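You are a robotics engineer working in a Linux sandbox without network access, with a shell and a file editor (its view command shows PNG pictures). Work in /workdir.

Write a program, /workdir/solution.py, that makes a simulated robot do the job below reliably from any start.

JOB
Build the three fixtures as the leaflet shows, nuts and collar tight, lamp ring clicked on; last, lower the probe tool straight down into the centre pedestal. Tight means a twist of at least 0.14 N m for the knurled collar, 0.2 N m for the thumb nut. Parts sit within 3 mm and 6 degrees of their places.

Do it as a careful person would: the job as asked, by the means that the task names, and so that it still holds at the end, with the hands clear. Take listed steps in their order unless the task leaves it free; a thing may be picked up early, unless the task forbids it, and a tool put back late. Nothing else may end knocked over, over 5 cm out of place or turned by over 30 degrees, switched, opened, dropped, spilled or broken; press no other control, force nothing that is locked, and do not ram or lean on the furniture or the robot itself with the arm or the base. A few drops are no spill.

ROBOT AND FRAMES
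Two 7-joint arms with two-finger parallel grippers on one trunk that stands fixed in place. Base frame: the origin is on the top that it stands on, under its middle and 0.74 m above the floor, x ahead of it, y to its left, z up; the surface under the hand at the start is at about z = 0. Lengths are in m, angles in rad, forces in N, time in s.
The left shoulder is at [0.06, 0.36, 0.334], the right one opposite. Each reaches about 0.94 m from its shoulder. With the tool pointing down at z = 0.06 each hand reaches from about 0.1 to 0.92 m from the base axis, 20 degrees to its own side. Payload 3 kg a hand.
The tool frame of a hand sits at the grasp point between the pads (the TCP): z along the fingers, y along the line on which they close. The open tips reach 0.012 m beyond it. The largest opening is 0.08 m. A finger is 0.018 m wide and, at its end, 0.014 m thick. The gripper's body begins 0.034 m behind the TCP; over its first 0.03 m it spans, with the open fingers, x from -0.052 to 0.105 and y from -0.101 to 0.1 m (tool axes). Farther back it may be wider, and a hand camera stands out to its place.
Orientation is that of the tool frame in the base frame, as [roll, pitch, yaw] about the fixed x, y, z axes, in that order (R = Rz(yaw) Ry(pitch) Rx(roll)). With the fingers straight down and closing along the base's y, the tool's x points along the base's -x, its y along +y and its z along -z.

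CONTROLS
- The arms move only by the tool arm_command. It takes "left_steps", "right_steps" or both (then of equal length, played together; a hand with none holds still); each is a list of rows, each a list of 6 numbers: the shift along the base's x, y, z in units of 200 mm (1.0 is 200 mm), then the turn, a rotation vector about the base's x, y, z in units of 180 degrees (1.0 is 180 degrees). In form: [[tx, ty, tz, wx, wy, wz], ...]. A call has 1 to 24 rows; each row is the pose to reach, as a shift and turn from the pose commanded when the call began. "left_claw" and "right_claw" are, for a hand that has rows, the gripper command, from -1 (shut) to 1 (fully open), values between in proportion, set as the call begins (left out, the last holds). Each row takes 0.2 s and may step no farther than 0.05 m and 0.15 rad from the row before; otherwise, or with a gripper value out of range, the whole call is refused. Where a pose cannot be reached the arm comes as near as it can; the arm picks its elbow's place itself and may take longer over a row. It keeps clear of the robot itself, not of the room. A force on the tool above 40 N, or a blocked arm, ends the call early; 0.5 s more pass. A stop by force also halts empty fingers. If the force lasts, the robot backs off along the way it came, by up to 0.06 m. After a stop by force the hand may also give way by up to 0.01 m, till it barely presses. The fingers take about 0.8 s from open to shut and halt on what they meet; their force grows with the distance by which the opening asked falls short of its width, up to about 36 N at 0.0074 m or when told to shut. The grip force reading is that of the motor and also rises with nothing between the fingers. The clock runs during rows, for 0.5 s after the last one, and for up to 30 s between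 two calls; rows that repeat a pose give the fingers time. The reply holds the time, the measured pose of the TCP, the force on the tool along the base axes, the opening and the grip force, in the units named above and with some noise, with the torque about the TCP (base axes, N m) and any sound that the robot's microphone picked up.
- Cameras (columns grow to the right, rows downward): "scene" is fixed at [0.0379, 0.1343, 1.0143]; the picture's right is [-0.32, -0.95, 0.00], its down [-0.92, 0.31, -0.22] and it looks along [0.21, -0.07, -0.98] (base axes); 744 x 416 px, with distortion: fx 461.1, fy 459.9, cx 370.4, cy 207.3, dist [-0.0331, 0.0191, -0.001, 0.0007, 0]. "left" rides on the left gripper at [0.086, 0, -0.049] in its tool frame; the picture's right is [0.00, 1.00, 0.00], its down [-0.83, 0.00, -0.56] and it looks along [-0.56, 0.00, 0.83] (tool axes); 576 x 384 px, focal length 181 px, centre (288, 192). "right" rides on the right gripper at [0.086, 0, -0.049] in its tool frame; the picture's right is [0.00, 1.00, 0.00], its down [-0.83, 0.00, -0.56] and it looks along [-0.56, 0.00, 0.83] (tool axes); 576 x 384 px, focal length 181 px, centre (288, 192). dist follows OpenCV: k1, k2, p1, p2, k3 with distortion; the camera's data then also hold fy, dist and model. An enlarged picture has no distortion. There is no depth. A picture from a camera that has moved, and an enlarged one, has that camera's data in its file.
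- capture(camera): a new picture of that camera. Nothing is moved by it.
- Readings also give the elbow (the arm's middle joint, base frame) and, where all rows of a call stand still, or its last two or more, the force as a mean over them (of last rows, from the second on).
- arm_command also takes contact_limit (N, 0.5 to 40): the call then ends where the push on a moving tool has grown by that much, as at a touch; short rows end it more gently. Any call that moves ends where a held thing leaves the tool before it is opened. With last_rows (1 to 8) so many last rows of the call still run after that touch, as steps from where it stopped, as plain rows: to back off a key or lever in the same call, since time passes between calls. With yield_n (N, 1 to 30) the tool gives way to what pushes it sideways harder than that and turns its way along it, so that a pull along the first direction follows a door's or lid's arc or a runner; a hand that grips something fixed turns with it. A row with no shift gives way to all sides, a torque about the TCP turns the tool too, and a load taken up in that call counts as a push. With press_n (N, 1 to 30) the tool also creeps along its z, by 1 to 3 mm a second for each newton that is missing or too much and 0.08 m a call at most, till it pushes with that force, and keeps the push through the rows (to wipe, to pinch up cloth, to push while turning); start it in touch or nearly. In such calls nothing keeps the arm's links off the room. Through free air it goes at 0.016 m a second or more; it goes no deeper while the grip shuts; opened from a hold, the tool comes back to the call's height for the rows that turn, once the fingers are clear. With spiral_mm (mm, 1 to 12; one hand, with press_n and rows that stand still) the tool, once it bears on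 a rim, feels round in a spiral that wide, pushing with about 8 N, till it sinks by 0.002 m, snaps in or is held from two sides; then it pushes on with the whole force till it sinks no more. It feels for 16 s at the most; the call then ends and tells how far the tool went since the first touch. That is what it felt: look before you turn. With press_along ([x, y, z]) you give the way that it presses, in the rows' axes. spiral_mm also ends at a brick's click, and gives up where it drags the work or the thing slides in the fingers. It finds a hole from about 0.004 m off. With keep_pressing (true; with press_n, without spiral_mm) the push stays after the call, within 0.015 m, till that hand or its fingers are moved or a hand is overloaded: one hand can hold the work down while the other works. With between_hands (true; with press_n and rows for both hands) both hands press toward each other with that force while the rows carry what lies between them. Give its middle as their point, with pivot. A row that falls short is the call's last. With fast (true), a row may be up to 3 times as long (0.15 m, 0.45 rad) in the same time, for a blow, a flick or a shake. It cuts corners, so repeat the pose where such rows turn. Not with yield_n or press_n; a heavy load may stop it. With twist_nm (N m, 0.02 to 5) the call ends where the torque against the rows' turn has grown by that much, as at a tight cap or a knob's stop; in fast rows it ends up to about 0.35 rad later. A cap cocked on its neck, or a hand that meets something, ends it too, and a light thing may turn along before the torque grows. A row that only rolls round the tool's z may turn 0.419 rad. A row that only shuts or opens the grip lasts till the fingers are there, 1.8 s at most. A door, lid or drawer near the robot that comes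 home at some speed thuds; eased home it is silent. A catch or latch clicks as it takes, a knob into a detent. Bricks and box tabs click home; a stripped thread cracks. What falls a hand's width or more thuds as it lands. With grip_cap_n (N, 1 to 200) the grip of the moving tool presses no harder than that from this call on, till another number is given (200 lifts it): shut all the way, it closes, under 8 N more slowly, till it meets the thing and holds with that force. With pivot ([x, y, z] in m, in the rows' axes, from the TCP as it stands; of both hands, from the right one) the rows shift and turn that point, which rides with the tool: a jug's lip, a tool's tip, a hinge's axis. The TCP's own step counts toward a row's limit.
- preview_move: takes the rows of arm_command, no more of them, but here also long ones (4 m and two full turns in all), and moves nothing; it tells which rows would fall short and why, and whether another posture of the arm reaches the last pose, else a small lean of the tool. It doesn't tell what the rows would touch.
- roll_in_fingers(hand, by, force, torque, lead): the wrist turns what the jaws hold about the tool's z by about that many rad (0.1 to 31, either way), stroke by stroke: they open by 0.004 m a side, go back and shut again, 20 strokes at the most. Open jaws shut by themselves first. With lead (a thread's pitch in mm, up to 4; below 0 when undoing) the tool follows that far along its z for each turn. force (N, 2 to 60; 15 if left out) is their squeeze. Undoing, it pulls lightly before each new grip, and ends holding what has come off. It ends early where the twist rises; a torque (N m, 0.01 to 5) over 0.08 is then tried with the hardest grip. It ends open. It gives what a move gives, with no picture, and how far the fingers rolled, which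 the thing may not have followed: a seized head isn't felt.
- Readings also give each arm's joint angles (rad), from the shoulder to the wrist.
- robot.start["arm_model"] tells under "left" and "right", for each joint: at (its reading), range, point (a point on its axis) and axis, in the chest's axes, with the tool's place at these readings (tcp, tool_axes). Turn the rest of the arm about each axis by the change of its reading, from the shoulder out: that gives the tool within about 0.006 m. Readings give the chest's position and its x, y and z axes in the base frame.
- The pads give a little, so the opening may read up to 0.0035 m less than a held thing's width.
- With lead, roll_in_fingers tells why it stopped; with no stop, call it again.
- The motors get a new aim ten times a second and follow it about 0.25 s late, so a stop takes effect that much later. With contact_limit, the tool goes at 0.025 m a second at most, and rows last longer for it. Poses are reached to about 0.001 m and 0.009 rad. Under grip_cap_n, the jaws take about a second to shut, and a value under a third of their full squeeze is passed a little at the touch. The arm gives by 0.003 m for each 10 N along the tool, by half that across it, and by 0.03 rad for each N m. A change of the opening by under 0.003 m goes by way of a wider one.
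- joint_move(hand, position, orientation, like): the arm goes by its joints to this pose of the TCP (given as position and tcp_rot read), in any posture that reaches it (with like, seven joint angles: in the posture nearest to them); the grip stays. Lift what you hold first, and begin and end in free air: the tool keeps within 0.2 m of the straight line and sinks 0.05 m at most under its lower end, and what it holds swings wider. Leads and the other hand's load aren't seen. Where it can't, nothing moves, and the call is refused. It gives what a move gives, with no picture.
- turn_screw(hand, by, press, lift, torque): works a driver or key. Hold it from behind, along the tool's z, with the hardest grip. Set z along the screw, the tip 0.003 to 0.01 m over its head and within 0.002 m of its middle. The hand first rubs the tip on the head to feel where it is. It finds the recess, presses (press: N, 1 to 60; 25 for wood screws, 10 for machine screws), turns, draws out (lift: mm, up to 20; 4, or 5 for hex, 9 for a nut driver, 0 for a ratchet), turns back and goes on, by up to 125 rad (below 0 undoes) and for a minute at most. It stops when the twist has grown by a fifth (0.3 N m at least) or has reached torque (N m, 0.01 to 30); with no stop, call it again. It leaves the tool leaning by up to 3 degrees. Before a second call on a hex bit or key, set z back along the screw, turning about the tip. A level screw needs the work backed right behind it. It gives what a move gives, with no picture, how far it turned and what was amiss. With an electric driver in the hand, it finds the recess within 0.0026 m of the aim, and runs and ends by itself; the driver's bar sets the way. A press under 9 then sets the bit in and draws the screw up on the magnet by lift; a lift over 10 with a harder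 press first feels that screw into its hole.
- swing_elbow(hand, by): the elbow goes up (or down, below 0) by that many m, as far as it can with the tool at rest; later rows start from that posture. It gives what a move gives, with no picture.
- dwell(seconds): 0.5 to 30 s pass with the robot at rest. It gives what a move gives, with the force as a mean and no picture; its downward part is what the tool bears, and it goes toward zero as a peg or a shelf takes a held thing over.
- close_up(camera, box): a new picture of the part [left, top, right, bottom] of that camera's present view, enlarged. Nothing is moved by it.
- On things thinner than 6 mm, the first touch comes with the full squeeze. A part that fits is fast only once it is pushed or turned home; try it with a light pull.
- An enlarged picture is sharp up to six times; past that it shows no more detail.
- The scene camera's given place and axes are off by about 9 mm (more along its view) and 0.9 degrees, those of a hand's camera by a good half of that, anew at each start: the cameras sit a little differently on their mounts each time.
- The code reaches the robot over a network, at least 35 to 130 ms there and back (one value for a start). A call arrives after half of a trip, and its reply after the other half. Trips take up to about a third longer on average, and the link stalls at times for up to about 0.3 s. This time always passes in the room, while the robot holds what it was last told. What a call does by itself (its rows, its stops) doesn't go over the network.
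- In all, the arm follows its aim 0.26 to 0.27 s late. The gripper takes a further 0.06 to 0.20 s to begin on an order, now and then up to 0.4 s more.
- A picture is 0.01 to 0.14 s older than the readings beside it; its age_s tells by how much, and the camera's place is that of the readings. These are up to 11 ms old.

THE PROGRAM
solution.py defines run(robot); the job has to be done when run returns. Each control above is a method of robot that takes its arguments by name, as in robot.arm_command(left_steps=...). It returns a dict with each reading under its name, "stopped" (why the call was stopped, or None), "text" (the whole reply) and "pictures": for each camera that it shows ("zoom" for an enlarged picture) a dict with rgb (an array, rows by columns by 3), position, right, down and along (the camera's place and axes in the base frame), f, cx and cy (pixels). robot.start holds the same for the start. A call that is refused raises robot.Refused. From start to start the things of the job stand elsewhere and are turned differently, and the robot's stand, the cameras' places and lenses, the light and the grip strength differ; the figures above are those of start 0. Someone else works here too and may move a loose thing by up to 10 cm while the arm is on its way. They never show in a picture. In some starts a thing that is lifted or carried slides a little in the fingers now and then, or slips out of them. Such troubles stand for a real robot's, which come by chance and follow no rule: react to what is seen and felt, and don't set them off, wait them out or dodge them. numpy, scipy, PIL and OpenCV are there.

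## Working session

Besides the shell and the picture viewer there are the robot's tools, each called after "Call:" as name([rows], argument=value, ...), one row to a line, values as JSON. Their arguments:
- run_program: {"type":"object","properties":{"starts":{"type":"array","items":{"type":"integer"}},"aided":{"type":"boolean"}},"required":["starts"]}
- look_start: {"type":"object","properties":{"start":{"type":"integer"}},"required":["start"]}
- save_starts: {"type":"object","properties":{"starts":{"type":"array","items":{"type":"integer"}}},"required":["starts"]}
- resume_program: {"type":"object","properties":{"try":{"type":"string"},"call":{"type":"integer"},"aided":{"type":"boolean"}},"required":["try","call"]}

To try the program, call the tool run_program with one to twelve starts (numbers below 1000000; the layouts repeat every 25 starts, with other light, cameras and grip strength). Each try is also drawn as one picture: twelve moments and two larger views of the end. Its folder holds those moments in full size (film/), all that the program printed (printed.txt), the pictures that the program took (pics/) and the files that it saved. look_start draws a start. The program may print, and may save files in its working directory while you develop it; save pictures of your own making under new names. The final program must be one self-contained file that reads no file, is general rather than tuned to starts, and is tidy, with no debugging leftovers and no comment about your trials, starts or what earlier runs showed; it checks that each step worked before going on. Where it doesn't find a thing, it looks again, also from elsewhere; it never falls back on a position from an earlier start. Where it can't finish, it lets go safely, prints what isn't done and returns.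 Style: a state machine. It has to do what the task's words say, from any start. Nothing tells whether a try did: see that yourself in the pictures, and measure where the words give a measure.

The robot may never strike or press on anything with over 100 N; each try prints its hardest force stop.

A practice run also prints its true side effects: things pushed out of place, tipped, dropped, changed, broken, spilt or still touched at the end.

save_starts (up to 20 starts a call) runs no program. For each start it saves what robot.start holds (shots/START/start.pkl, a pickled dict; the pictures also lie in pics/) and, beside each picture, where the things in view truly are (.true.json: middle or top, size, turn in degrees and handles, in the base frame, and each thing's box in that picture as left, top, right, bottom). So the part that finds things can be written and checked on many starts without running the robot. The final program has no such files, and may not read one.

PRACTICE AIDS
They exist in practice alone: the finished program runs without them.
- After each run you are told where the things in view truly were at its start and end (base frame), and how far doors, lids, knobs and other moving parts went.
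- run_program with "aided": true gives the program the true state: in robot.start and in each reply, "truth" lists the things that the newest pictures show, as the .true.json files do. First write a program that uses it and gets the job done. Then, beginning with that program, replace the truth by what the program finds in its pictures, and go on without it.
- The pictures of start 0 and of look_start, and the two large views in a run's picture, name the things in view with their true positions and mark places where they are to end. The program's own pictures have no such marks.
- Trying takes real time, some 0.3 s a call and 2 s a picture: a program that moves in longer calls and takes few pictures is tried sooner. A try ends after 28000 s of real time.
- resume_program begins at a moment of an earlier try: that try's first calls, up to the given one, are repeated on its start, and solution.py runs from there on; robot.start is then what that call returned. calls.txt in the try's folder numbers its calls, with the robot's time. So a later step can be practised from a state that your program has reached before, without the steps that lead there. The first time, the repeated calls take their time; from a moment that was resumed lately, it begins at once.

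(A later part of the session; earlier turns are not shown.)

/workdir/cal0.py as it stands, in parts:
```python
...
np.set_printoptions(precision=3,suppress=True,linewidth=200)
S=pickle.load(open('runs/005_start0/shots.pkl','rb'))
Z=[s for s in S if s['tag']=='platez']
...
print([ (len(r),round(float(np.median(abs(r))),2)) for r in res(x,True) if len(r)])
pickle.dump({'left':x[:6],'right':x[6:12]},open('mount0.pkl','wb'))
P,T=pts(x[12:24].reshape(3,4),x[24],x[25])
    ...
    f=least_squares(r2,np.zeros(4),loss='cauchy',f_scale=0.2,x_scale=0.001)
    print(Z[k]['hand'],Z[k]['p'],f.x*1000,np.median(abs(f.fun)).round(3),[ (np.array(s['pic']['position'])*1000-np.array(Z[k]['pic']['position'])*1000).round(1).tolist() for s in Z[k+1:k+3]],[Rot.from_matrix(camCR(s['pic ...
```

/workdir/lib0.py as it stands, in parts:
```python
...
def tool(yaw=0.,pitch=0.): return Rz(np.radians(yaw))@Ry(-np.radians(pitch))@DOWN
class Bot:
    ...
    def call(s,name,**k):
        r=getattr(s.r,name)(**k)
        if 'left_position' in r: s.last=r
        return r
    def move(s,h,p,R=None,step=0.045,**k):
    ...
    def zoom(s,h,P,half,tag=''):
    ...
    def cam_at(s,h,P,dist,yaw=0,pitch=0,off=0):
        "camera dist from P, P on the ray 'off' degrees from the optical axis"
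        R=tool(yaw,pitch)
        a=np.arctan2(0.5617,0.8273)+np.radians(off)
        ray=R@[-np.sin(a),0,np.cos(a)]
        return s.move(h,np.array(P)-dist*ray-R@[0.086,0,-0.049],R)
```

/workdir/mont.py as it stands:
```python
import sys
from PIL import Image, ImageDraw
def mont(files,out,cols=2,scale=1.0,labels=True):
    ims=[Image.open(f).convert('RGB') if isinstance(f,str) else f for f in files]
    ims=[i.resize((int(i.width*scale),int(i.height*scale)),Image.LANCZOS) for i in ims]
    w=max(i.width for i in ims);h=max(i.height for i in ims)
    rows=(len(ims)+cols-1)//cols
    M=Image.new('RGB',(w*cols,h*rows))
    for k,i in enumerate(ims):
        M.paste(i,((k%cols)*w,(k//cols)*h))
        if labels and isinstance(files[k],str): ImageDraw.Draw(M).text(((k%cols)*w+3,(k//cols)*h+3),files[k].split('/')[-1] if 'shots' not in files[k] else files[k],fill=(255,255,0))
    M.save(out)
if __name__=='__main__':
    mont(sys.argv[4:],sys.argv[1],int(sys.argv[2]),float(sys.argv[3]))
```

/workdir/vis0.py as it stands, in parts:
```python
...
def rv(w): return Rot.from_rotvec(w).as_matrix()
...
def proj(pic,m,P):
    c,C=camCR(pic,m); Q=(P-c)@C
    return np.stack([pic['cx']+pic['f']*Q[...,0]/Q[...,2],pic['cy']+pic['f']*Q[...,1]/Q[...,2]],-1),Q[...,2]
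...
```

```bash
cd /workdir; cat > body.py <<'EOF'
def run(robot):
    b=Bot(robot)
    def shot(h,P,dist,yaw,off,s,tag,pitch=0):
        r=b.cam_at(h,P,dist,yaw,pitch,off)
        if 'out of reach' in r['text']: print('short',tag)
        b.call('dwell',seconds=0.5); b.zoom(h,P,s,tag)
    b.move('right',[0.6835,-0.0407,0.36]); b.move('right',[0.40,-0.35,0.30])
    b.move('left',[0.42,0.36,0.2])
    shot('left',[0.323,0.413,0.005],0.13,0,-34,0.02,'lamp')
    shot('left',[0.491,0.369,0.009],0.12,0,20,0.02,'nut')
    shot('left',[0.405,0.246,0.02],0.15,0,-34,0.025,'core')
    b.move('left',[0.42,0.36,0.25]); b.move('left',[0.35,0.6,0.4],tool(0)); b.move('left',[0.06,0.85,0.35],tool(90))
    b.move('right',[0.3,0.0,0.15],tool(60))
    shot('right',[0.186,0.322,0.005],0.15,125,15,0.025,'blue')
    shot('right',[0.186,0.322,0.005],0.13,110,0,0.025,'blue')
    b.move('right',[0.3,0.2,0.13],tool(30))
    shot('right',[0.186,0.322,0.005],0.15,-20,-40,0.025,'blue')
    shot('right',[0.23,0.202,0.009],0.17,10,-34,0.045,'rbase')
    shot('right',[0.23,0.202,0.009],0.15,100,10,0.045,'rbase')
    b.move('right',[0.35,-0.1,0.25],tool(0)); b.move('right',[0.35,-0.6,0.4],tool(0)); b.move('right',[0.06,-0.85,0.35],tool(-90))
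    b.move('left',[0.35,0.6,0.4],tool(0)); b.move('left',[0.35,0.1,0.2],tool(0)); b.move('left',[0.3,-0.1,0.2],tool(-40))
    shot('left',[0.134,-0.187,0.006],0.17,0,-34,0.06,'nest')
    shot('left',[0.134,-0.187,0.006],0.17,-110,5,0.06,'nest')
    b.move('left',[0.3,-0.2,0.15],tool(-30))
    shot('left',[0.22,-0.321,0.02],0.16,-10,-34,0.055,'ped')
    shot('left',[0.22,-0.321,0.02],0.15,-108,15,0.05,'ped')
    shot('left',[0.22,-0.321,0.02],0.17,-108,-10,0.05,'ped')
    b.move('left',[0.28,-0.25,0.13],tool(-150))
    shot('left',[0.22,-0.321,0.02],0.17,-170,15,0.05,'ped')
    pickle.dump(b.shots,open('shots.pkl','wb'))
EOF
cat lib0.py body.py > solution.py
```

```text
(no output)
```

Call:
run_program(starts=[0], aided=true)

```text
start 0: the program ran to its end; ended at 86 s after 58 calls; force stops 0; side effects: none; picture: runs/009_start0/film.png
truly, at the start (base frame, m): rotary base middle [0.23, 0.202, 0.009], turned -80.0 degrees; steel plate middle [0.339, 0.216, 0.014], turned -91.0 degrees; chrome barrel middle [0.405, 0.288, 0.022], turned -90.0 degrees; blue ring middle [0.186, 0.322, 0.005], turned -59.0 degrees; brass core middle [0.405, 0.246, 0.02], turned -90.0 degrees; trial key tool middle [0.405, -0.325, 0.056], turned -90.0 degrees; pedestal block middle [0.22, -0.321, 0.02], turned -108.0 degrees; green cell middle [0.383, 0.415, 0.013], turned -109.0 degrees; spring contact middle [0.405, 0.204, 0.024], turned -90.0 degrees; pedestal barrel middle [0.405, 0.162, 0.035], turned -90.0 degrees; trial probe tool middle [0.405, -0.269, 0.047], turned -90.0 degrees; nest base middle [0.134, -0.187, 0.006], turned -132.0 degrees; reader housing middle [0.326, -0.348, 0.007], turned -85.0 degrees; trial stylus tool middle [0.405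, -0.381, 0.047], turned -90.0 degrees; knurled collar middle [0.312, 0.304, 0.007], turned -84.0 degrees; lamp ring middle [0.323, 0.413, 0.005], turned -75.0 degrees
truly, at the end (base frame, m): rotary base middle [0.23, 0.202, 0.009], turned -80.0 degrees; steel plate middle [0.339, 0.216, 0.014], turned -91.0 degrees; chrome barrel middle [0.405, 0.288, 0.022], turned -90.0 degrees; blue ring middle [0.186, 0.322, 0.005], turned -59.0 degrees; brass core middle [0.405, 0.246, 0.02], turned -90.0 degrees; pedestal block middle [0.22, -0.321, 0.02], turned -108.0 degrees; green cell middle [0.383, 0.415, 0.013], turned -109.0 degrees; spring contact middle [0.405, 0.204, 0.024], turned -90.0 degrees; pedestal barrel middle [0.405, 0.162, 0.035], turned -90.0 degrees; trial probe tool middle [0.405, -0.269, 0.047], turned -90.0 degrees; nest base middle [0.134, -0.187, 0.006], turned -132.0 degrees; thumb nut middle [0.491, 0.369, 0.009], turned -72.0 degrees; thumb nut middle [0.502, -0.333, 0.009], turned -53.0 degrees
short blue
short blue
short ped
short ped
```

```bash
cd /workdir; d=$(ls -d runs/* | tail -1); python3 - <<EOF
import glob,pickle,numpy as np
from mont import mont
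from PIL import Image
S=pickle.load(open('$d/shots.pkl','rb'))
I=[Image.fromarray((255*(s['pic']['rgb']/255)**(0.55 if s['tag'] in('ped','nest','rbase') else 1)).astype(np.uint8)).rotate(180) for s in S]
mont(I,'v/a.png',4,0.85)
EOF
```

```text
(no output)
```

View /workdir/v/a.png

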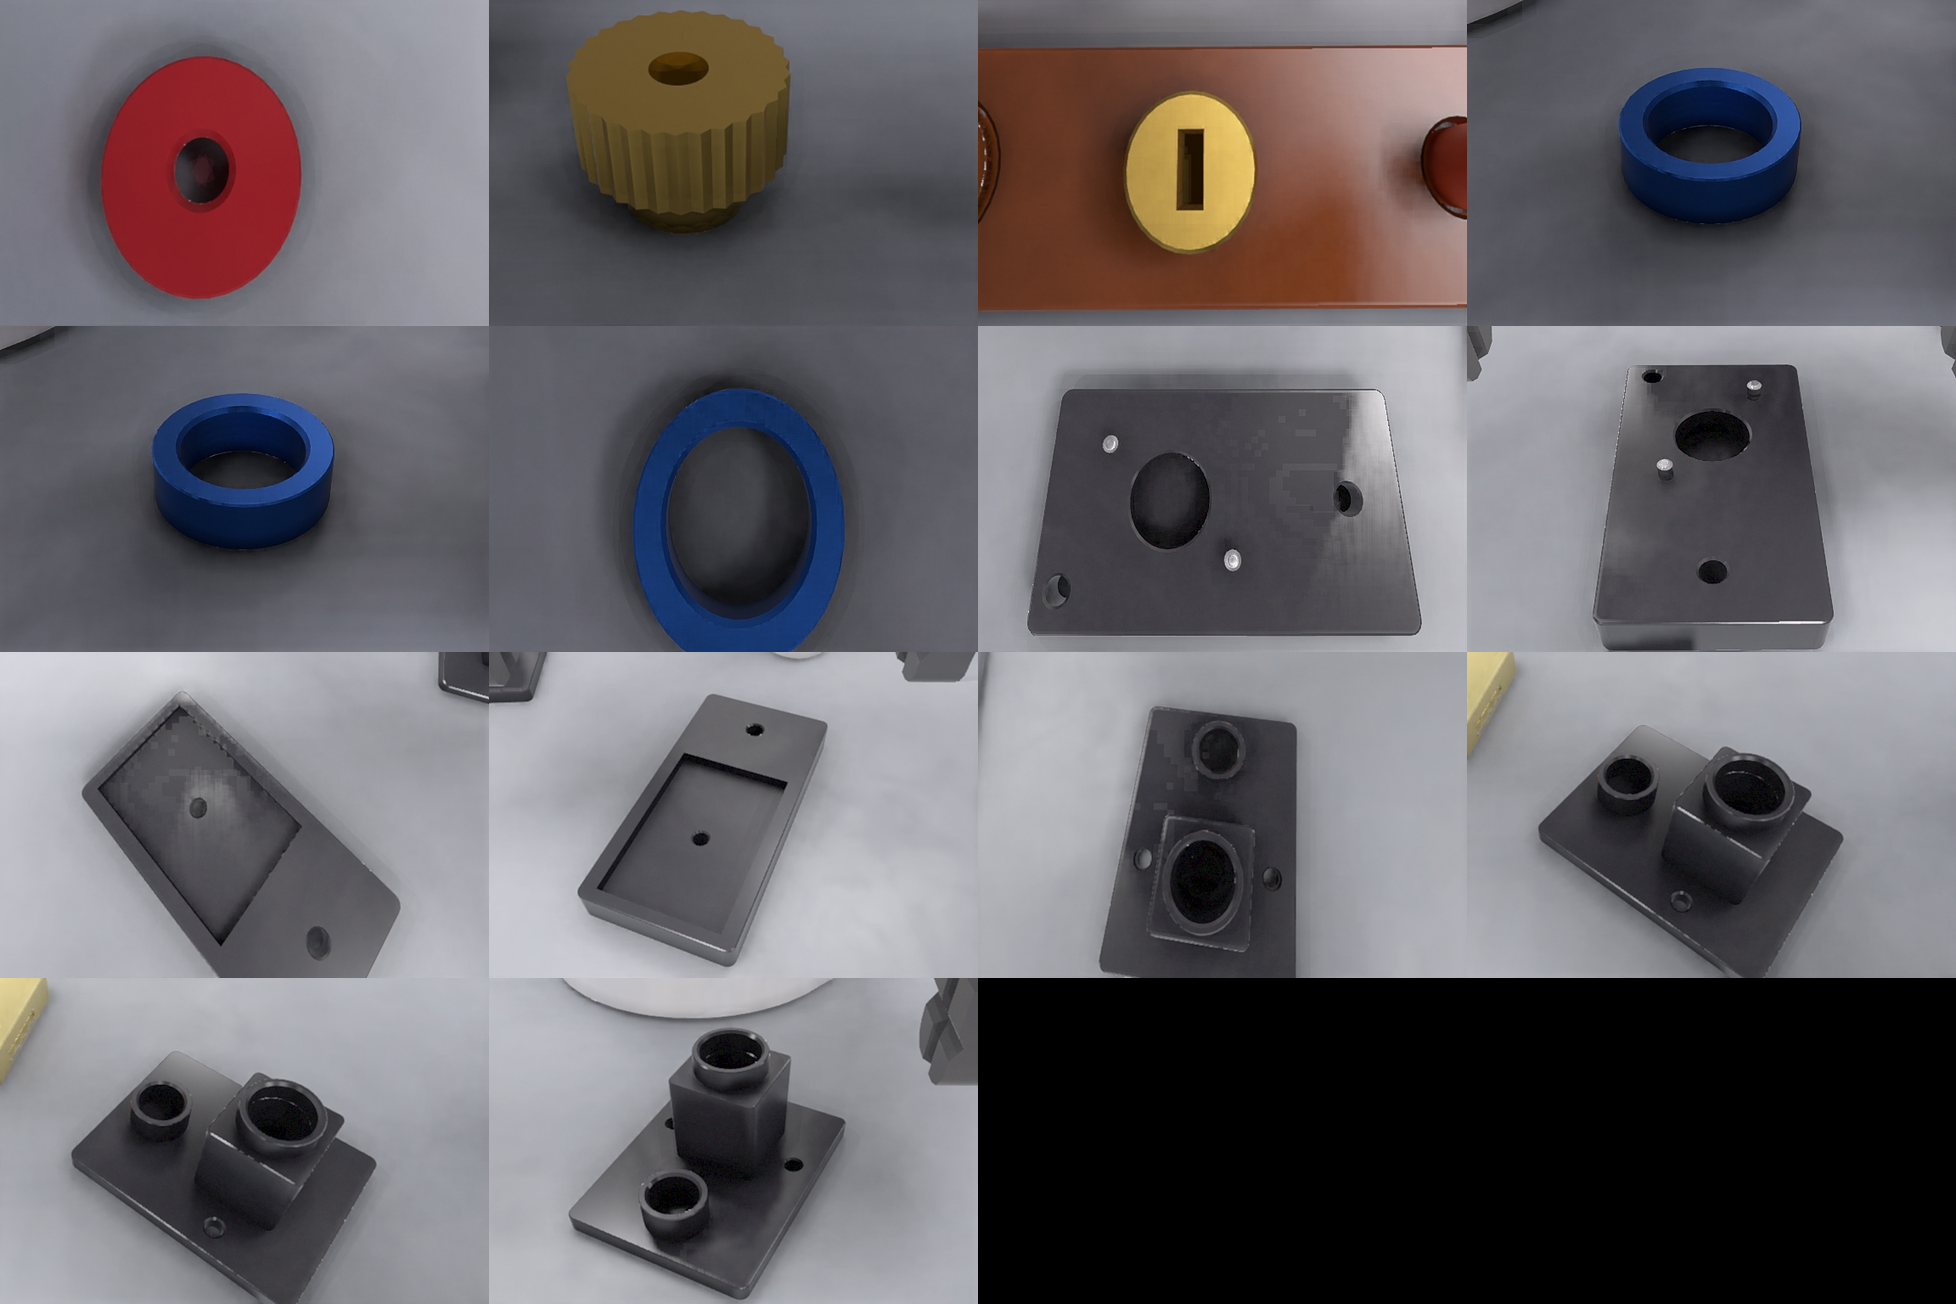

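```bash
cd /workdir; cat > meas.py <<'EOF'
import pickle
from vis0 import *
from PIL import Image
from mont import mont
M=pickle.load(open('mount0.pkl','rb'))
S=pickle.load(open('runs/005_start0/shots.pkl','rb'))+pickle.load(open('runs/009_start0/shots.pkl','rb'))
def get(tag,k=0): return [s for s in S if s['tag']==tag][k]
def po(s,x,y,yaw,z,hu,hv,res,g=1.0,step=5):
    us=np.arange(-hu,hu,res);vs=np.arange(hv,-hv,-res)
    Q=np.stack(np.broadcast_arrays(us[None,:],vs[:,None],z*1.0),-1)/1000
    P=Q@rv([0,0,np.radians(yaw)]).T+[x/1000,y/1000,0]
    uv,d=proj(s['pic'],M[s['hand']],P); uv=(uv-.5).astype(np.float32)
    im=cv2.remap((255*(s['pic']['rgb']/255)**g).astype(np.uint8),uv[...,0],uv[...,1],cv2.INTER_CUBIC)
    for k in range(-200,200,step):
        c=int(round((k+hu)/res)); r=int(round((hv-k)/res))
        if 0<=c<im.shape[1]:
            im[::6,c]=(0,255,0)
            if k%10==0: cv2.putText(im,str(k),(c,10),0,0.35,(255,255,0))
        if 0<=r<im.shape[0]:
            im[r,::6]=(0,255,0)
            if k%10==0: cv2.putText(im,str(k),(0,r),0,0.35,(255,255,0))
    return Image.fromarray(im)
if __name__=='__main__':
  I=[po(get('rbase',0),230,202,-80,12,55,32,1/6,.6),po(get('nest',1),134,-187,-132,12,55,32,1/6,.6),po(get('house_top'),326,-348,-85,15,55,32,1/6),
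   po(get('ped',0),220,-321,-18,5,55,32,1/6,.6),po(get('splate_top'),339,216,-91,16,45,27,1/7),po(get('key_top'),405,-325,-90,87,36,21,1/9,.6)]
  mont(I,'v/a.png',3)
EOF
python3 meas.py
```

```text
(no output)
```

View /workdir/v/a.png

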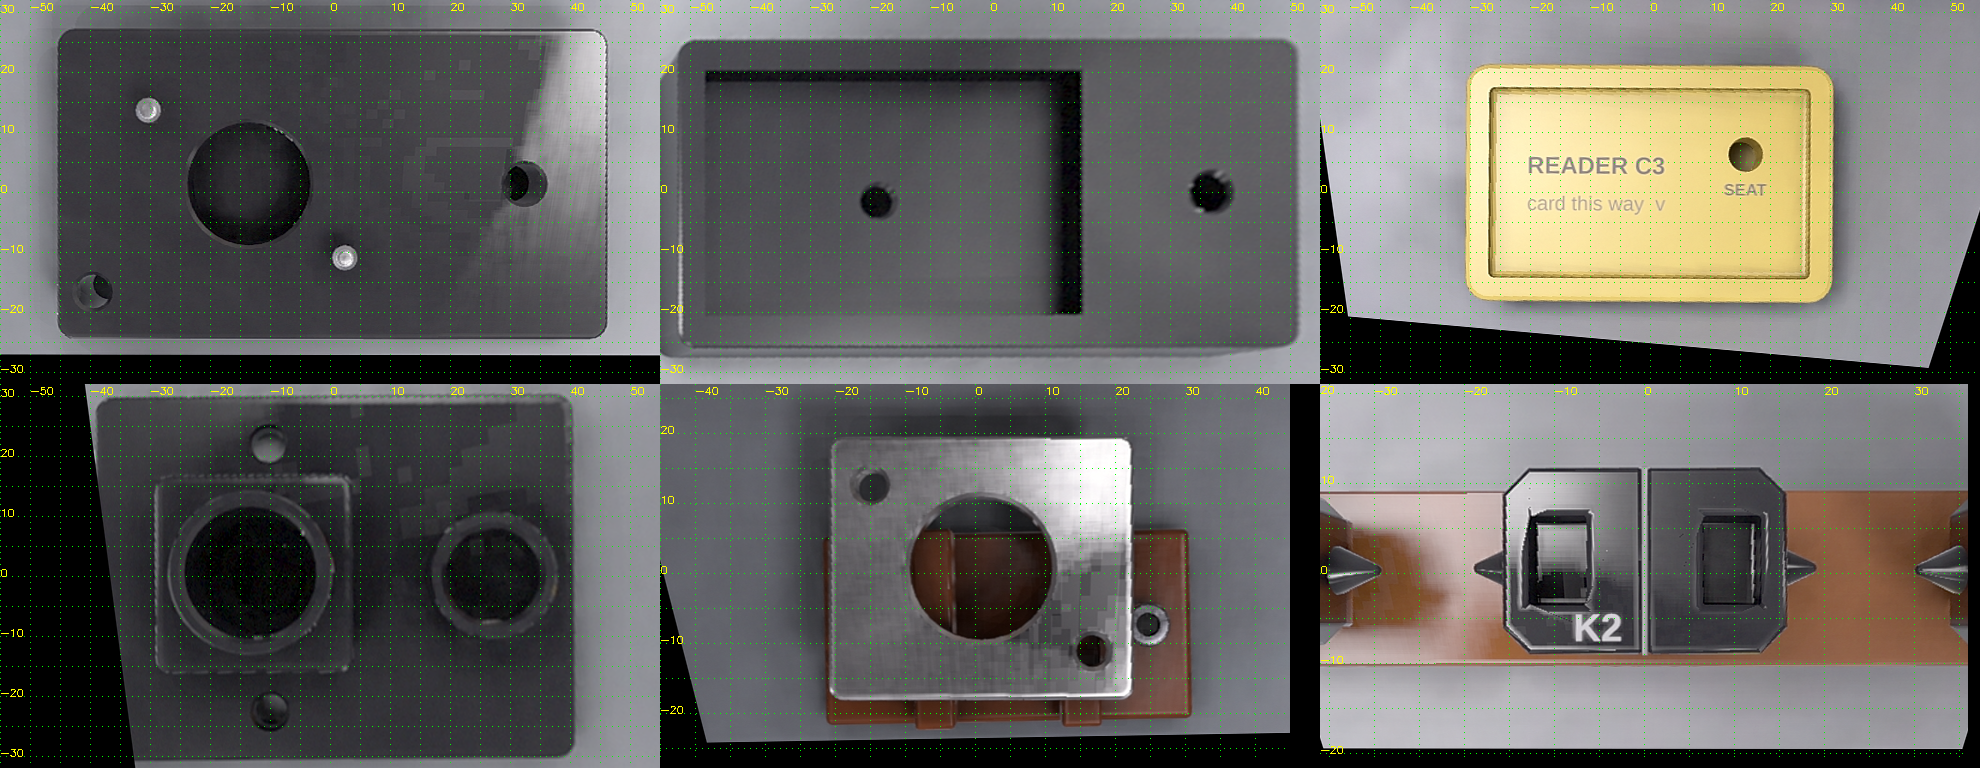

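```bash
mkdir -p /workdir/src; cd /workdir; cat > src/a_head.py <<'EOF'
"""Builds the three fixtures of the FIXTURE ROW leaflet with two arms and their hand cameras."""
import re

import cv2
import numpy as np
from scipy.optimize import least_squares
from scipy.spatial.transform import Rotation

MM = 0.001
DEG = np.pi / 180
UP = np.array([0.0, 0.0, 1.0])
HANDS = ("left", "right")


# ---------------------------------------------------------------- geometry

def turn(vector):
    return Rotation.from_rotvec(vector).as_matrix()


def turn_of(matrix):
    return Rotation.from_matrix(matrix).as_rotvec()


def wrap(angle, period=2 * np.pi):
    return (angle + period / 2) % period - period / 2


def unit(vector):
    return vector / np.linalg.norm(vector, axis=-1, keepdims=True)


class Pose:
    """A rigid placement: a position p and a rotation R."""

    def __init__(self, p=(0, 0, 0), R=None):
        self.p = np.array(p, float)
        self.R = np.eye(3) if R is None else R

    @staticmethod
    def level(p, yaw):
        return Pose(p, turn(UP * yaw))

    def __mul__(self, other):
        return Pose(self.p + self.R @ other.p, self.R @ other.R)

    def inv(self):
        return Pose(-self.p @ self.R, self.R.T)

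    def to_world(self, points):
        return np.asarray(points) @ self.R.T + self.p

    def to_local(self, points):
        return (np.asarray(points) - self.p) @ self.R

    def shifted(self, offset):
        return Pose(self.p + offset, self.R)

    @property
    def yaw(self):
        return np.arctan2(self.R[1, 0] - self.R[0, 1], self.R[0, 0] + self.R[1, 1])

    @property
    def tilt(self):
        return np.arccos(np.clip(self.R[2, 2], -1, 1))


class Prism:
    """An upright prism with a rounded-rectangle outline, given in mm.

    kind: "solid" has edges and hides things, "bulk" only hides things,
    "rim" is the mouth of a hole and "line" is a printed outline.
    """

    def __init__(self, kind, u, v, half_u, half_v, corner, low, high):
        self.kind = kind
        self.centre = np.array([u, v]) * MM
        self.half = np.array([half_u, half_v]) * MM
        self.corner, self.low, self.high = corner * MM, low * MM, high * MM

    def outline(self, spacing):
        """Points round the outline and the outward normal at each."""
        a, b = self.half - self.corner
        points, normals = [], []
        for k, (su, sv) in enumerate(((1, 1), (-1, 1), (-1, -1), (1, -1))):
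            if self.corner > 0.4 * MM:
                n = max(int(self.corner * np.pi / 2 / spacing), 5 if max(a, b) < 1e-6 else 1)
                angle = (k + (np.arange(n) + 0.5) / n) * np.pi / 2
                normals.append(np.c_[np.cos(angle), np.sin(angle)])
                points.append([su * a, sv * b] + self.corner * normals[-1])
            normal = np.array([(su - sv) / 2, (su + sv) / 2])
            half_side, along = (a, [1, 0]) if normal[1] else (b, [0, 1])
            n = int(2 * half_side / spacing + 0.5)
            if n:
                steps = ((np.arange(n) + 0.5) / n * 2 - 1) * half_side
                normals.append(np.tile(normal, (n, 1)))
                points.append(normal * self.half + steps[:, None] * along)
        return np.vstack(points) + self.centre, np.vstack(normals)

    def distance(self, points):
        """Signed distance of points (last axis x, y, z) from the prism."""
        q = np.abs(points[..., :2] - self.centre) - (self.half - self.corner)
        side = np.linalg.norm(np.maximum(q, 0), axis=-1) + np.minimum(q.max(-1), 0) - self.corner
        ends = np.maximum(self.low - points[..., 2], points[..., 2] - self.high)
        return np.hypot(np.maximum(side, 0), np.maximum(ends, 0)) + np.minimum(np.maximum(side, ends), 0)


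def box(half_u, half_v, corner, low, high, u=0, v=0, kind="solid"):
    return Prism(kind, u, v, half_u, half_v, corner, low, high)


def rod(radius, low, high, u=0, v=0, kind="solid"):
    return Prism(kind, u, v, radius, radius, radius, low, high)


def hole(radius, z, u=0, v=0):
    return Prism("rim", u, v, radius, radius, radius, z, z)


def pocket(half_u, half_v, corner, z, u=0, v=0, kind="rim"):
    return Prism(kind, u, v, half_u, half_v, corner, z, z)


def bodies(shape):
    return [prism for prism in shape if prism.kind in ("solid", "bulk")]


EOF
cat > src/c_fit.py <<'EOF'
# ---------------------------------------------------------------- pictures and edge fitting

class View:
    """One picture with the place of its camera, corrected by the mount's calibration."""

    def __init__(self, picture, mount, blockers=()):
        self.rgb = picture["rgb"]
        self.f = picture["f"]
        self.middle = np.array([picture["cx"], picture["cy"]]) - 0.5
        self.size = np.array(self.rgb.shape[1::-1])
        self.given = given_camera(picture)
        self.camera = self.given * mount
        self.blockers = list(blockers)
        self.smooth = cv2.GaussianBlur(self.rgb.astype(np.float32), (0, 0), 0.8)

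    def project(self, points, camera=None):
        q = (camera or self.camera).to_local(points)
        depth = np.maximum(q[..., 2], 1e-3)
        return self.middle + self.f * q[..., :2] / depth[..., None], depth

    def inside(self, pixels, margin=2):
        return ((pixels >= margin) & (pixels <= self.size - 1 - margin)).all(-1)

    def sample(self, pixels, image=None):
        pixels = np.clip(pixels, -9, 9999).astype(np.float32)
        flat = pixels.reshape(len(pixels), -1, 2)
        image = self.smooth if image is None else image
        found = cv2.remap(image, flat, None, cv2.INTER_LINEAR, borderMode=cv2.BORDER_REPLICATE)
        return found.reshape(pixels.shape[:-1] + image.shape[2:])

    def on_plane(self, pixels, z):
        rays = np.c_[(np.atleast_2d(pixels) - self.middle) / self.f, np.ones(len(np.atleast_2d(pixels)))]
        rays = rays @ self.camera.R.T
        return self.camera.p + rays * ((z - self.camera.p[2]) / rays[:, 2:])


def given_camera(picture):
    axes = np.array([picture["right"], picture["down"], picture["along"]], float).T
    return Pose(picture["position"], Rotation.from_matrix(axes).as_matrix())


RAY_STEPS = np.array([1.2, 2.2, 3.5, 5, 7, 10, 13, 17, 21, 26, 32, 38, 45, 53, 62, 72]) * MM


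def hidden(points, eye, pose, shape, margin):
    """Which points the shape at this pose hides from the eye."""
    samples = points[:, None] + unit(eye - points)[:, None] * RAY_STEPS[:, None]
    local = pose.to_local(samples)
    covered = np.zeros(len(points), bool)
    for prism in bodies(shape):
        covered |= prism.distance(local).min(1) < margin
    return covered


def visible_edges(shape, pose, view, spacing):
    """The shape's edge points that the view sees: points and tangents (part frame), prism numbers."""
    eye = pose.to_local(view.camera.p)
    points, tangents, owners = [], [], []
    for number, prism in enumerate(shape):
        if prism.kind == "bulk":
            continue
        xy, normals = prism.outline(spacing)
        along = np.c_[-normals[:, 1], normals[:, 0], np.zeros(len(xy))]
        facing = ((eye[:2] - xy) * normals).sum(1) > 0.15 * np.abs(eye[2] - prism.low)
        every = np.ones(len(xy), bool)
        rings = [(prism.high, every if eye[2] > prism.high else facing & (prism.kind == "solid"))]
        if prism.kind == "solid":
            rings.append((prism.low, facing if eye[2] > prism.low else every))
            fine, outward = prism.outline(0.15 * MM if prism.corner > 0.4 * MM else spacing)
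            if (np.abs(eye[:2] - prism.centre) > prism.half).any():
                ahead = prism.centre - eye[:2]
                rays = fine - eye[:2]
                bearing = np.arctan2(rays @ [-ahead[1], ahead[0]], rays @ ahead)
                heights = np.arange(prism.low + 0.8 * MM, prism.high - 0.7 * MM, spacing)
                if np.linalg.norm(ahead) > 0.3 * abs(eye[2] - prism.high):
                    for k in (bearing.argmin(), bearing.argmax()):
                        points.append(np.c_[np.tile(fine[k], (len(heights), 1)), heights])
                        tangents.append(np.tile(UP, (len(heights), 1)))
                        owners.append(np.full(len(heights), number))
        for z, keep in rings:
            points.append(np.c_[xy, np.full(len(xy), z)][keep])
            tangents.append(along[keep])
            owners.append(np.full(keep.sum(), number))
    points, tangents, owners = np.vstack(points), np.vstack(tangents), np.concatenate(owners)
    world = pose.to_world(points)
    keep = view.inside(view.project(world)[0], 4) & ~hidden(world, view.camera.p, pose, shape, -0.25 * MM)
    for other_pose, other_shape in view.blockers:
        keep &= ~hidden(world, view.camera.p, other_pose, other_shape, 0.5 * MM)
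    return points[keep], tangents[keep], owners[keep]


class Edges:
    """The edge strength across each visible edge point of a shape in one view."""

    def __init__(self, shape, pose, view, reach, spacing):
        self.view = view
        self.points, tangents, self.owners = visible_edges(shape, pose, view, spacing)
        if len(self.points) == 0:
            return
        world = pose.to_world(self.points)
        self.pixels, depth = view.project(world)
        along = unit(view.project(world + tangents @ pose.R.T * 0.1 * MM)[0] - self.pixels + 1e-9)
        self.normals = along[:, ::-1] * [1, -1]
        self.scale = depth / view.f
        width = min(reach / np.median(self.scale) + 1.5, 110)
        self.offsets = np.arange(-round(2 * width), round(2 * width) + 1) / 2
        wide = np.arange(-round(2 * width) - 6, round(2 * width) + 7) / 2
        spots = self.pixels[:, None] + wide[:, None] * self.normals[:, None]
        profile = sum(view.sample(spots + k * along[:, None]) for k in (-1.5, 0, 1.5)) / 3
        before, after = profile[:, 3:-9], profile[:, 9:-3]
        self.response = np.linalg.norm(after - before, axis=-1)
        level = np.maximum(np.linalg.norm(before, axis=-1), np.linalg.norm(after, axis=-1))
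        self.strength = self.response / (level + 40)
        printed = np.array([prism.kind == "line" for prism in shape])[self.owners]
        if printed.any():
            grey = profile[printed].mean(-1)
            self.response[printed] = (grey[:, :-12] + grey[:, 12:]) / 2 - grey[:, 6:-6]
            sides = np.minimum(grey[:, :-12], grey[:, 12:])
            self.strength[printed] = np.maximum(sides - grey[:, 6:-6], 0) / (sides + 25)
        self.strength[~view.inside(spots[:, 6:-6])] = 0

    def match(self, reach):
        """For each point the best edge near it: its pixel and how much it counts."""
        r, rows = self.response, np.arange(len(self.points))
        peak = np.zeros(r.shape, bool)
        peak[:, 1:-1] = (r[:, 1:-1] >= r[:, :-2]) & (r[:, 1:-1] > r[:, 2:])
        distance = self.offsets * self.scale[:, None]
        width = np.maximum(reach, 1.5 * self.scale)[:, None]
        merit = peak * self.strength / (self.strength + 0.25) * np.exp(-(distance / width) ** 2)
        k = np.clip(merit.argmax(1), 1, r.shape[1] - 2)
        left, top, right = r[rows, k - 1], r[rows, k], r[rows, k + 1]
        nudge = np.clip((left - right) / np.minimum(2 * (left - 2 * top + right), -1e-6), -0.5, 0.5)
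        self.found = self.pixels + (self.offsets[k] + nudge / 2)[:, None] * self.normals
        self.weight = np.clip((self.strength[rows, k] - 0.025) / 0.07, 0, 1) * peak[rows, k]

    def errors(self, pose, camera=None):
        pixels = self.view.project(pose.to_world(self.points), camera)[0]
        return ((pixels - self.found) * self.normals).sum(1) * self.scale


def nudged(pose, step, axes, pivot):
    """The pose shifted and turned by a step of six numbers, given along axes and about a pivot."""
    R = turn(axes @ step[3:])
    return Pose(pivot + R @ (pose.p - pivot) + axes @ step[:3], R @ pose.R)


class Fit:
    """A fitted pose, with the share of the expected edges that the pictures confirm."""

    def __init__(self, pose, support, count):
        self.pose, self.support, self.count = pose, support, count


def shape_size(shape):
    return max(np.linalg.norm(np.abs(prism.centre) + prism.half) for prism in shape)


def fit_shape(shape, guess, views, spread, reach=1.5 * MM, axes=None, pivot=None):
    """Fits a shape to the edges in the views. spread: how far each of the six freedoms may be off."""
    axes = np.eye(3) if axes is None else axes
    pivot = guess.p if pivot is None else pivot
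    spread = np.maximum(np.array(spread, float), 1e-7)
    spacing = np.clip(shape_size(shape) / 25, 0.6 * MM, 3 * MM)
    step = np.zeros(6)
    reaches = [r for r in np.array([5, 3, 2, 1.2, 0.8]) * MM if r < reach]
    for reach in [reach] + reaches + [0.5 * MM, 0.4 * MM]:
        pose = nudged(guess, step, axes, pivot)
        sets = [Edges(shape, pose, view, 1.5 * reach, spacing) for view in views]
        sets = [edges for edges in sets if len(edges.points)]
        if not sets:
            return Fit(guess, 0.0, 0)
        for edges in sets:
            edges.match(reach)
        weight = np.concatenate([edges.weight for edges in sets])
        pixel = np.concatenate([edges.scale for edges in sets])

        def errors(trial):
            placed = nudged(guess, trial, axes, pivot)
            return np.concatenate([edges.errors(placed) for edges in sets])

        error = errors(step)
        slope = np.array([errors(step + 1e-5 * e) - error for e in np.eye(6)]).T / 1e-5
        noise = np.maximum(reach / 2.5, 0.6 * pixel)
        change = np.zeros(6)
        for _ in range(6):
            w = 0.15 * weight / (noise ** 2 + (error + slope @ change) ** 2)
            system = slope.T @ (slope * w[:, None]) + np.diag(spread ** -2)
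            change = np.linalg.solve(system, -slope.T @ (w * error) - step / spread ** 2)
        step = step + change
    close = np.abs(errors(step)) < np.maximum(0.45 * MM, 1.1 * pixel)
    return Fit(nudged(guess, step, axes, pivot), float(np.mean(close * np.minimum(2 * weight, 1))), len(close))


def scan_shape(shape, guess, views, steps, axes=None, pivot=None, keep=1):
    """Tries many small steps (rows of six numbers) and returns the poses whose edges match best."""
    axes = np.eye(3) if axes is None else axes
    pivot = guess.p if pivot is None else pivot
    size = shape_size(shape)
    score = np.zeros(len(steps))
    for view in views:
        points, tangents, _ = visible_edges(shape, guess, view, np.clip(size / 12, MM, 6 * MM))
        if len(points) == 0:
            continue
        world = guess.to_world(points)
        pixels, depth = view.project(world)
        along = unit(view.project(world + tangents @ guess.R.T * 0.1 * MM)[0] - pixels + 1e-9)
        doubled = np.c_[along[:, 1] ** 2 - along[:, 0] ** 2, -2 * along[:, 0] * along[:, 1]]
        field = edge_field(view.smooth, max(0.45 * MM * view.f / np.median(depth), 0.7))
        for rotation in np.unique(steps[:, 3:], axis=0):
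            chosen = np.flatnonzero((steps[:, 3:] == rotation).all(1))
            turned = nudged(guess, np.r_[0, 0, 0, rotation], axes, pivot).to_world(points)
            spots = view.project(turned + (steps[chosen, :3] @ axes.T)[:, None])[0]
            agree = (view.sample(spots, field) * doubled).sum(-1) * view.inside(spots, 0)
            score[chosen] += np.maximum(agree, 0).mean(1)
    weights = np.array([1, 1, 1, size, size, size])
    best = []
    while len(best) < keep and score.max() > -1:
        k = score.argmax()
        best.append(nudged(guess, steps[k], axes, pivot))
        score[np.linalg.norm((steps - steps[k]) * weights, axis=1) < 2.2 * MM] = -1
    return best or [guess]


def edge_field(image, blur):
    """Edge direction at each pixel as a doubled angle, its length saturating with contrast."""
    gx, gy = (cv2.Sobel(image, cv2.CV_32F, *d, ksize=3, scale=0.125) for d in ((1, 0), (0, 1)))
    xx, yy, xy = (gx * gx).sum(-1), (gy * gy).sum(-1), (gx * gy).sum(-1)
    floor = (0.03 * np.linalg.norm(image, axis=-1) + 1.5) ** 2
    field = np.dstack([xx - yy, 2 * xy]) / (xx + yy + floor)[..., None]
    return cv2.GaussianBlur(field.astype(np.float32), (0, 0), blur)


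def step_grid(*ranges):
    """All combinations of six ranges, each a (limit, stride) pair or 0."""
    lines = [np.arange(-round(r[0] / r[1]), round(r[0] / r[1]) + 1) * r[1] if r else [0.0] for r in ranges]
    return np.stack(np.meshgrid(*lines, indexing="ij"), -1).reshape(-1, 6)


def search_shape(shape, guess, views, steps, spread, axes=None, pivot=None, keep=3):
    """A scan followed by a fit of its best results."""
    starts = scan_shape(shape, guess, views, steps, axes, pivot, keep)
    fits = [fit_shape(shape, start, views, spread, 1.2 * MM, axes, pivot) for start in starts]
    return max(fits, key=lambda fit: fit.support)


EOF
cat > dev.py <<'EOF'
"""helpers for offline work"""
import pickle,glob,os
from PIL import Image
from mont import mont
_src=''.join(open(f).read() for f in sorted(glob.glob('/workdir/src/[a-y]_*.py')))
exec(compile(_src,'solution_src','exec'))
np.set_printoptions(precision=2,suppress=True,linewidth=200)
def overlay(view,items,gamma=0.7,crop=None,scale=1,size=None):
    im=(255*(view.rgb/255)**gamma).astype(np.uint8)
    if scale!=1: im=cv2.resize(im,None,fx=scale,fy=scale,interpolation=cv2.INTER_CUBIC)
    allp=[]
    for shape,pose in items:
        e=Edges(shape,pose,view,0.6*MM,np.clip(shape_size(shape)/25,0.6*MM,3*MM))
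        if not len(e.points): continue
        e.match(0.4*MM); ok=(np.abs(e.errors(pose))<np.maximum(0.45*MM,1.1*e.scale))&(e.weight>0.25)
        allp.append(e.pixels)
        for p,o in zip(e.pixels,ok):
            cv2.circle(im,tuple(int(round(x*16)) for x in (p+.5)*scale-.5),12,(0,255,0) if o else (255,0,255),-1,cv2.LINE_AA,4)
    I=Image.fromarray(im)
    if crop and allp:
        a=np.vstack(allp)*scale; lo=a.min(0)-crop; hi=a.max(0)+crop
        I=I.crop((int(max(lo[0],0)),int(max(lo[1],0)),int(min(hi[0],I.width)),int(min(hi[1],I.height))))
    if size:
        k=min(size[0]/I.width,size[1]/I.height); I=I.resize((int(I.width*k),int(I.height*k)),Image.LANCZOS)
    return I.rotate(180)
def show(P): return '(%.1f %.1f %.1f yaw %.1f tilt %.1f)'%(*(P.p*1000),P.yaw/DEG,P.tilt/DEG)
EOF
cat > meas2.py <<'EOF'
from dev import *
import sys,copy
M={h:Pose(m[:3],turn(m[3:])) for h,m in pickle.load(open('mount0.pkl','rb')).items()}
S=pickle.load(open('runs/005_start0/shots.pkl','rb'))+pickle.load(open('runs/009_start0/shots.pkl','rb'))
def views(*tags): return [View(s['pic'],M[s['hand']]) for s in S if s['tag'] in tags]
def refit(name,shape,pose,V,rnd=False):
    "per-prism corrections, each view with its own small pose offset"
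    st=step_grid((2.5*MM,.5*MM),(2.5*MM,.5*MM),0,0,0,0 if rnd else (2*DEG,DEG))
    sp=[2*MM,2*MM,.3*MM,0,0,0 if rnd else 2*DEG]
    P=[search_shape(shape,pose,[v],st,sp) for v in V]
    print(name,[show(f.pose)+'%.2f'%f.support for f in P]); P=[f.pose for f in P]
    n=len(shape)
    for reach in (1.0,.7,.5,.4):
        E=[Edges(shape,p,v,reach*1.5*MM,0.5*MM) for p,v in zip(P,V)]
        for e in E: e.match(reach*MM); e.p0=e.points.copy()
        def res(x):
            out=[x[:6*n]/np.tile([1,1,1,1,1.5,1.5],n)*0.3, x[6*n:]*np.tile([.1,.1,3,.1],len(V))]
            for i,(e,p) in enumerate(zip(E,P)):
                q=e.p0.copy()
                for k,pr in enumerate(shape):
                    d=x[6*k:6*k+6]*MM; m=e.owners==k
                    if pr.half[0]==pr.half[1]: d[3]=d[2]
                    q[m,:2]=pr.centre+d[:2]+(q[m,:2]-pr.centre)*(1+d[2:4]/pr.half)
                    q[m,2]+=np.where(q[m,2]>pr.high-1e-6,d[5],d[4])
                e.points=q; d=x[6*n+4*i:6*n+4*i+4]
                out.append(e.errors(nudged(p,np.r_[d[:3]*MM,0,0,d[3]*0.02],np.eye(3),p.p))*1000*e.weight)
            out.append(x[:2]*30)
            return np.concatenate(out)
        x=least_squares(res,np.zeros(6*n+4*len(V)),loss='cauchy',f_scale=reach/3).x
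        for k,pr in enumerate(shape):
            d=x[6*k:6*k+6]*MM
            rd=pr.half[0]==pr.half[1]
            if rd: d[3]=d[2]
            if rd and abs(pr.corner-pr.half[0])<1e-9: pr.corner+=d[2]
            pr.centre=pr.centre+d[:2]; pr.half=pr.half+d[2:4]; pr.high+=d[5]; pr.low=pr.low+d[4] if pr.kind in('solid','bulk') else pr.high
        P=[nudged(p,np.r_[x[6*n+4*i:6*n+4*i+3]*MM,0,0,x[6*n+4*i+3]*.02],np.eye(3),p.p) for i,p in enumerate(P)]
    for pr in shape: print('    ',pr.kind,pr.centre*1000,pr.half*1000,'%.2f %.2f'%(pr.low*1000,pr.high*1000))
    return [overlay(v,[(shape,p)],0.6,crop=12,scale=2,size=(400,300)) for v,p in zip(V,P)]
L=lambda x,y,z,yaw:Pose.level(np.array([x,y,z])*MM,yaw*DEG)
if __name__=='__main__':
  I=[]
  I+=refit('rotary',[box(46,26,3,0,12),hole(10.5,12,-14),hole(3.6,12,32),hole(3.1,12,-40,-18),rod(2,12,17,-30,12),rod(2,12,17,2,-12)],L(230,202,0,-80),views('rbase_top','rbase_side','rbase'))[1:4:2]
  I+=refit('nest',[box(52,26,3,0,12.5),pocket(31.6,20.5,0,12.5,-16),hole(3.6,12.5,36),hole(3,8.5,-16)],L(134,-187,0,-132),views('nest'))
  I+=refit('ped',[box(30.5,40,3,0,5),box(13,13,1,5,33,0,-11),rod(11,33,40,0,-11),hole(9,40,0,-11),rod(9.5,5,15,0,26),hole(7.6,15,0,26),hole(3,5,22.5,-11),hole(3,5,-22.5,-11)],L(220,-321,0,-108),views('ped'))
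  I+=refit('house',[box(31,20,4,0,15),pocket(27,16,1,15),hole(2.9,13.5,16,5)],L(326,-348,0,-85),views('house_top','house_side'))
  I+=refit('splate',[box(22,19,2,0,5),hole(10.8,5),hole(2.8,5,-16,12),hole(2.8,5,16,-12)],L(339,216,11,-91),views('splate_top','splate_side'))
  I+=refit('blue',[rod(15,0,9),hole(10.8,9)],L(186,322,0,-90),views('blue'),1)[:1]
  I+=refit('lamp',[rod(11.5,0,10),hole(3.3,10)],L(323,413,0,-90),views('lamp','lamp_top'),1)[1:]
  I+=refit('collar',[rod(13.6,0,13),hole(9,13)],L(312,304,0,-90),views('collar_top','collar_side'),1)[1:]
  I+=refit('nut',[rod(12.1,6,17),hole(3.2,17),rod(7,0,6)],L(491,369,0,-90),views('nut','nutL_top'),1)[1:]
  I+=refit('cell',[rod(7,0,24),rod(2,24,25)],L(383,415,0,-90),views('cell_top','cell_side'),1)[1:]
  I+=refit('cbar',[rod(10,13,36),hole(7.4,36)],L(405,288,4,-90),views('cbar_top','cbar_side'),1)[1:]
  I+=refit('core',[rod(9,22,31),pocket(1.7,4.5,0,31),rod(7,10,22)],L(405,246,4,-90),views('core','core_side','cbar_side'),0)[1:2]
  I+=refit('spring',[rod(5.5,10,37),rod(1.8,37,40)],L(405,204,4,-90),views('spring_top','spring_side'),1)[1:]
  I+=refit('pbar',[rod(8.5,10,62),hole(2.3,62)],L(405,162,4,-90),views('pbar_top','pbar_side'),1)[1:]
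  mont(I,'v/a.png',5)
EOF
time python3 meas2.py
```

```text
rotary ['(231.3 201.7 -0.9 yaw -80.1 tilt 0.0)0.92', '(231.3 202.0 -0.9 yaw -79.9 tilt 0.0)0.90', '(231.6 201.8 -0.4 yaw -80.1 tilt 0.0)0.94', '(231.5 202.1 -0.4 yaw -80.0 tilt 0.0)0.86']
     solid [ 0. -0.] [45.99 25.93] 0.12 11.99
     rim [-14.02  -0.02] [10.26 10.26] 11.67 11.67
     rim [32.03  0.01] [3.75 3.75] 12.37 12.37
     rim [-40.   -18.08] [2.79 2.79] 11.83 11.83
     solid [-30.08  12.06] [1.92 1.92] 12.34 16.15
     solid [  1.82 -11.8 ] [1.76 1.76] 11.97 15.71
nest ['(134.6 -187.0 -0.5 yaw -132.1 tilt 0.0)0.87', '(133.9 -187.1 -0.9 yaw -132.0 tilt 0.0)0.95']
     solid [-0. -0.] [51.66 25.76] 1.19 12.63
     rim [-15.94  -0.  ] [31.34 20.45] 12.97 12.97
     rim [36.55  0.08] [3.55 3.55] 13.28 13.28
     rim [-16.   0.] [3. 3.] 8.50 8.50
ped ['(220.5 -321.3 -0.1 yaw -107.4 tilt 0.0)0.84', '(220.3 -321.4 -0.3 yaw -107.6 tilt 0.0)0.71', '(220.3 -321.4 -0.3 yaw -107.6 tilt 0.0)0.71', '(219.5 -321.0 -0.2 yaw -107.6 tilt 0.0)0.72']
     solid [0. 0.] [30.4 39.8] -0.13 5.17
     solid [ -0.08 -10.79] [13.4 13.4] 5.40 33.53
     solid [ -0.01 -10.96] [11.04 11.04] 33.83 38.96
     rim [ -0.04 -10.95] [8.84 8.84] 38.68 38.68
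     solid [-0.86 25.65] [9.06 9.06] 4.47 15.48
     rim [ 0.14 24.98] [7.53 7.53] 14.33 14.33
     rim [ 22.51 -11.19] [3.14 3.14] 5.21 5.21
     rim [-22.69 -11.09] [3.01 3.01] 5.07 5.07
house ['(327.6 -347.7 -0.8 yaw -85.3 tilt 0.0)0.99', '(327.2 -347.3 -0.7 yaw -85.3 tilt 0.0)0.91']
     solid [-0. -0.] [30.68 19.77] 2.07 15.12
     rim [0.   0.03] [26.89 15.96] 15.58 15.58
     rim [16.  5.] [2.9 2.9] 13.50 13.50
splate ['(339.8 214.8 10.5 yaw -90.9 tilt 0.0)0.80', '(339.3 215.5 10.6 yaw -90.9 tilt 0.0)0.83']
     solid [-0. -0.] [21.66 18.85] 0.31 4.80
     rim [0.24 0.54] [10.69 10.69] 4.61 4.61
     rim [-15.92  12.14] [2.86 2.86] 4.87 4.87
     rim [ 16.33 -12.08] [2.58 2.58] 4.83 4.83
blue ['(187.3 321.6 -0.4 yaw -90.0 tilt 0.0)1.00', '(187.4 321.4 -0.4 yaw -90.0 tilt 0.0)0.99', '(187.0 321.5 -0.0 yaw -90.0 tilt 0.0)0.94']
     solid [0. 0.] [14.89 14.89] 0.31 8.86
     rim [-0.03 -0.02] [10.98 10.98] 9.06 9.06
lamp ['(322.9 412.4 -0.4 yaw -90.0 tilt 0.0)0.82', '(324.2 413.3 -0.4 yaw -90.0 tilt 0.0)0.99']
     solid [-0.  0.] [11.27 11.27] 1.47 10.24
     rim [ 0.04 -0.  ] [3.07 3.07] 9.81 9.81
collar ['(313.4 304.0 -0.1 yaw -90.0 tilt 0.0)0.91', '(312.5 304.0 -0.1 yaw -90.0 tilt 0.0)0.95']
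     solid [ 0. -0.] [13.62 13.62] 0.36 13.07
     rim [-0.06  0.09] [8.76 8.76] 13.01 13.01
nut ['(490.1 369.2 -0.0 yaw -90.0 tilt 0.0)0.84', '(491.1 369.2 -0.0 yaw -90.0 tilt 0.0)0.90']
     solid [-0.  0.] [12.17 12.17] 6.97 16.80
     rim [ 0.05 -0.22] [3.26 3.26] 16.98 16.98
     solid [0.05 0.12] [7.42 7.42] 0.26 6.00
cell ['(384.3 414.5 0.1 yaw -90.0 tilt 0.0)1.00', '(384.0 414.7 -0.4 yaw -90.0 tilt 0.0)0.98']
     solid [-0.  0.] [7.06 7.06] -0.06 23.59
     solid [0.03 0.05] [2.16 2.16] 24.73 24.78
cbar ['(406.0 288.0 3.8 yaw -90.0 tilt 0.0)0.97', '(404.5 288.1 3.8 yaw -90.0 tilt 0.0)0.78']
     solid [-0. -0.] [9.89 9.89] 13.10 36.25
     rim [-0.01  0.21] [7.14 7.14] 35.84 35.84
core ['(405.3 246.3 3.7 yaw -90.9 tilt 0.0)0.84', '(405.1 246.6 3.8 yaw -91.0 tilt 0.0)0.83', '(406.0 245.9 3.8 yaw -90.0 tilt 0.0)0.80']
     solid [-0. -0.] [8.91 8.91] 23.75 30.73
     rim [0.07 0.24] [1.75 4.51] 31.04 31.04
     solid [-0.02 -0.17] [6.79 6.79] 9.75 21.77
spring ['(406.2 204.7 4.0 yaw -90.0 tilt 0.0)0.95', '(405.4 204.1 3.9 yaw -90.0 tilt 0.0)0.89']
     solid [-0.  0.] [5.36 5.36] 8.72 36.92
     solid [ 0.04 -0.12] [1.7 1.7] 38.11 40.36
pbar ['(405.7 162.8 3.8 yaw -90.0 tilt 0.0)1.00', '(405.1 162.0 3.8 yaw -90.0 tilt 0.0)0.90']
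     solid [ 0. -0.] [8.47 8.47] 10.17 61.82
     rim [-0.05  0.13] [2.49 2.49] 61.92 61.92
real	0m49.654s
user	1m12.399s
sys	0m1.020s
```

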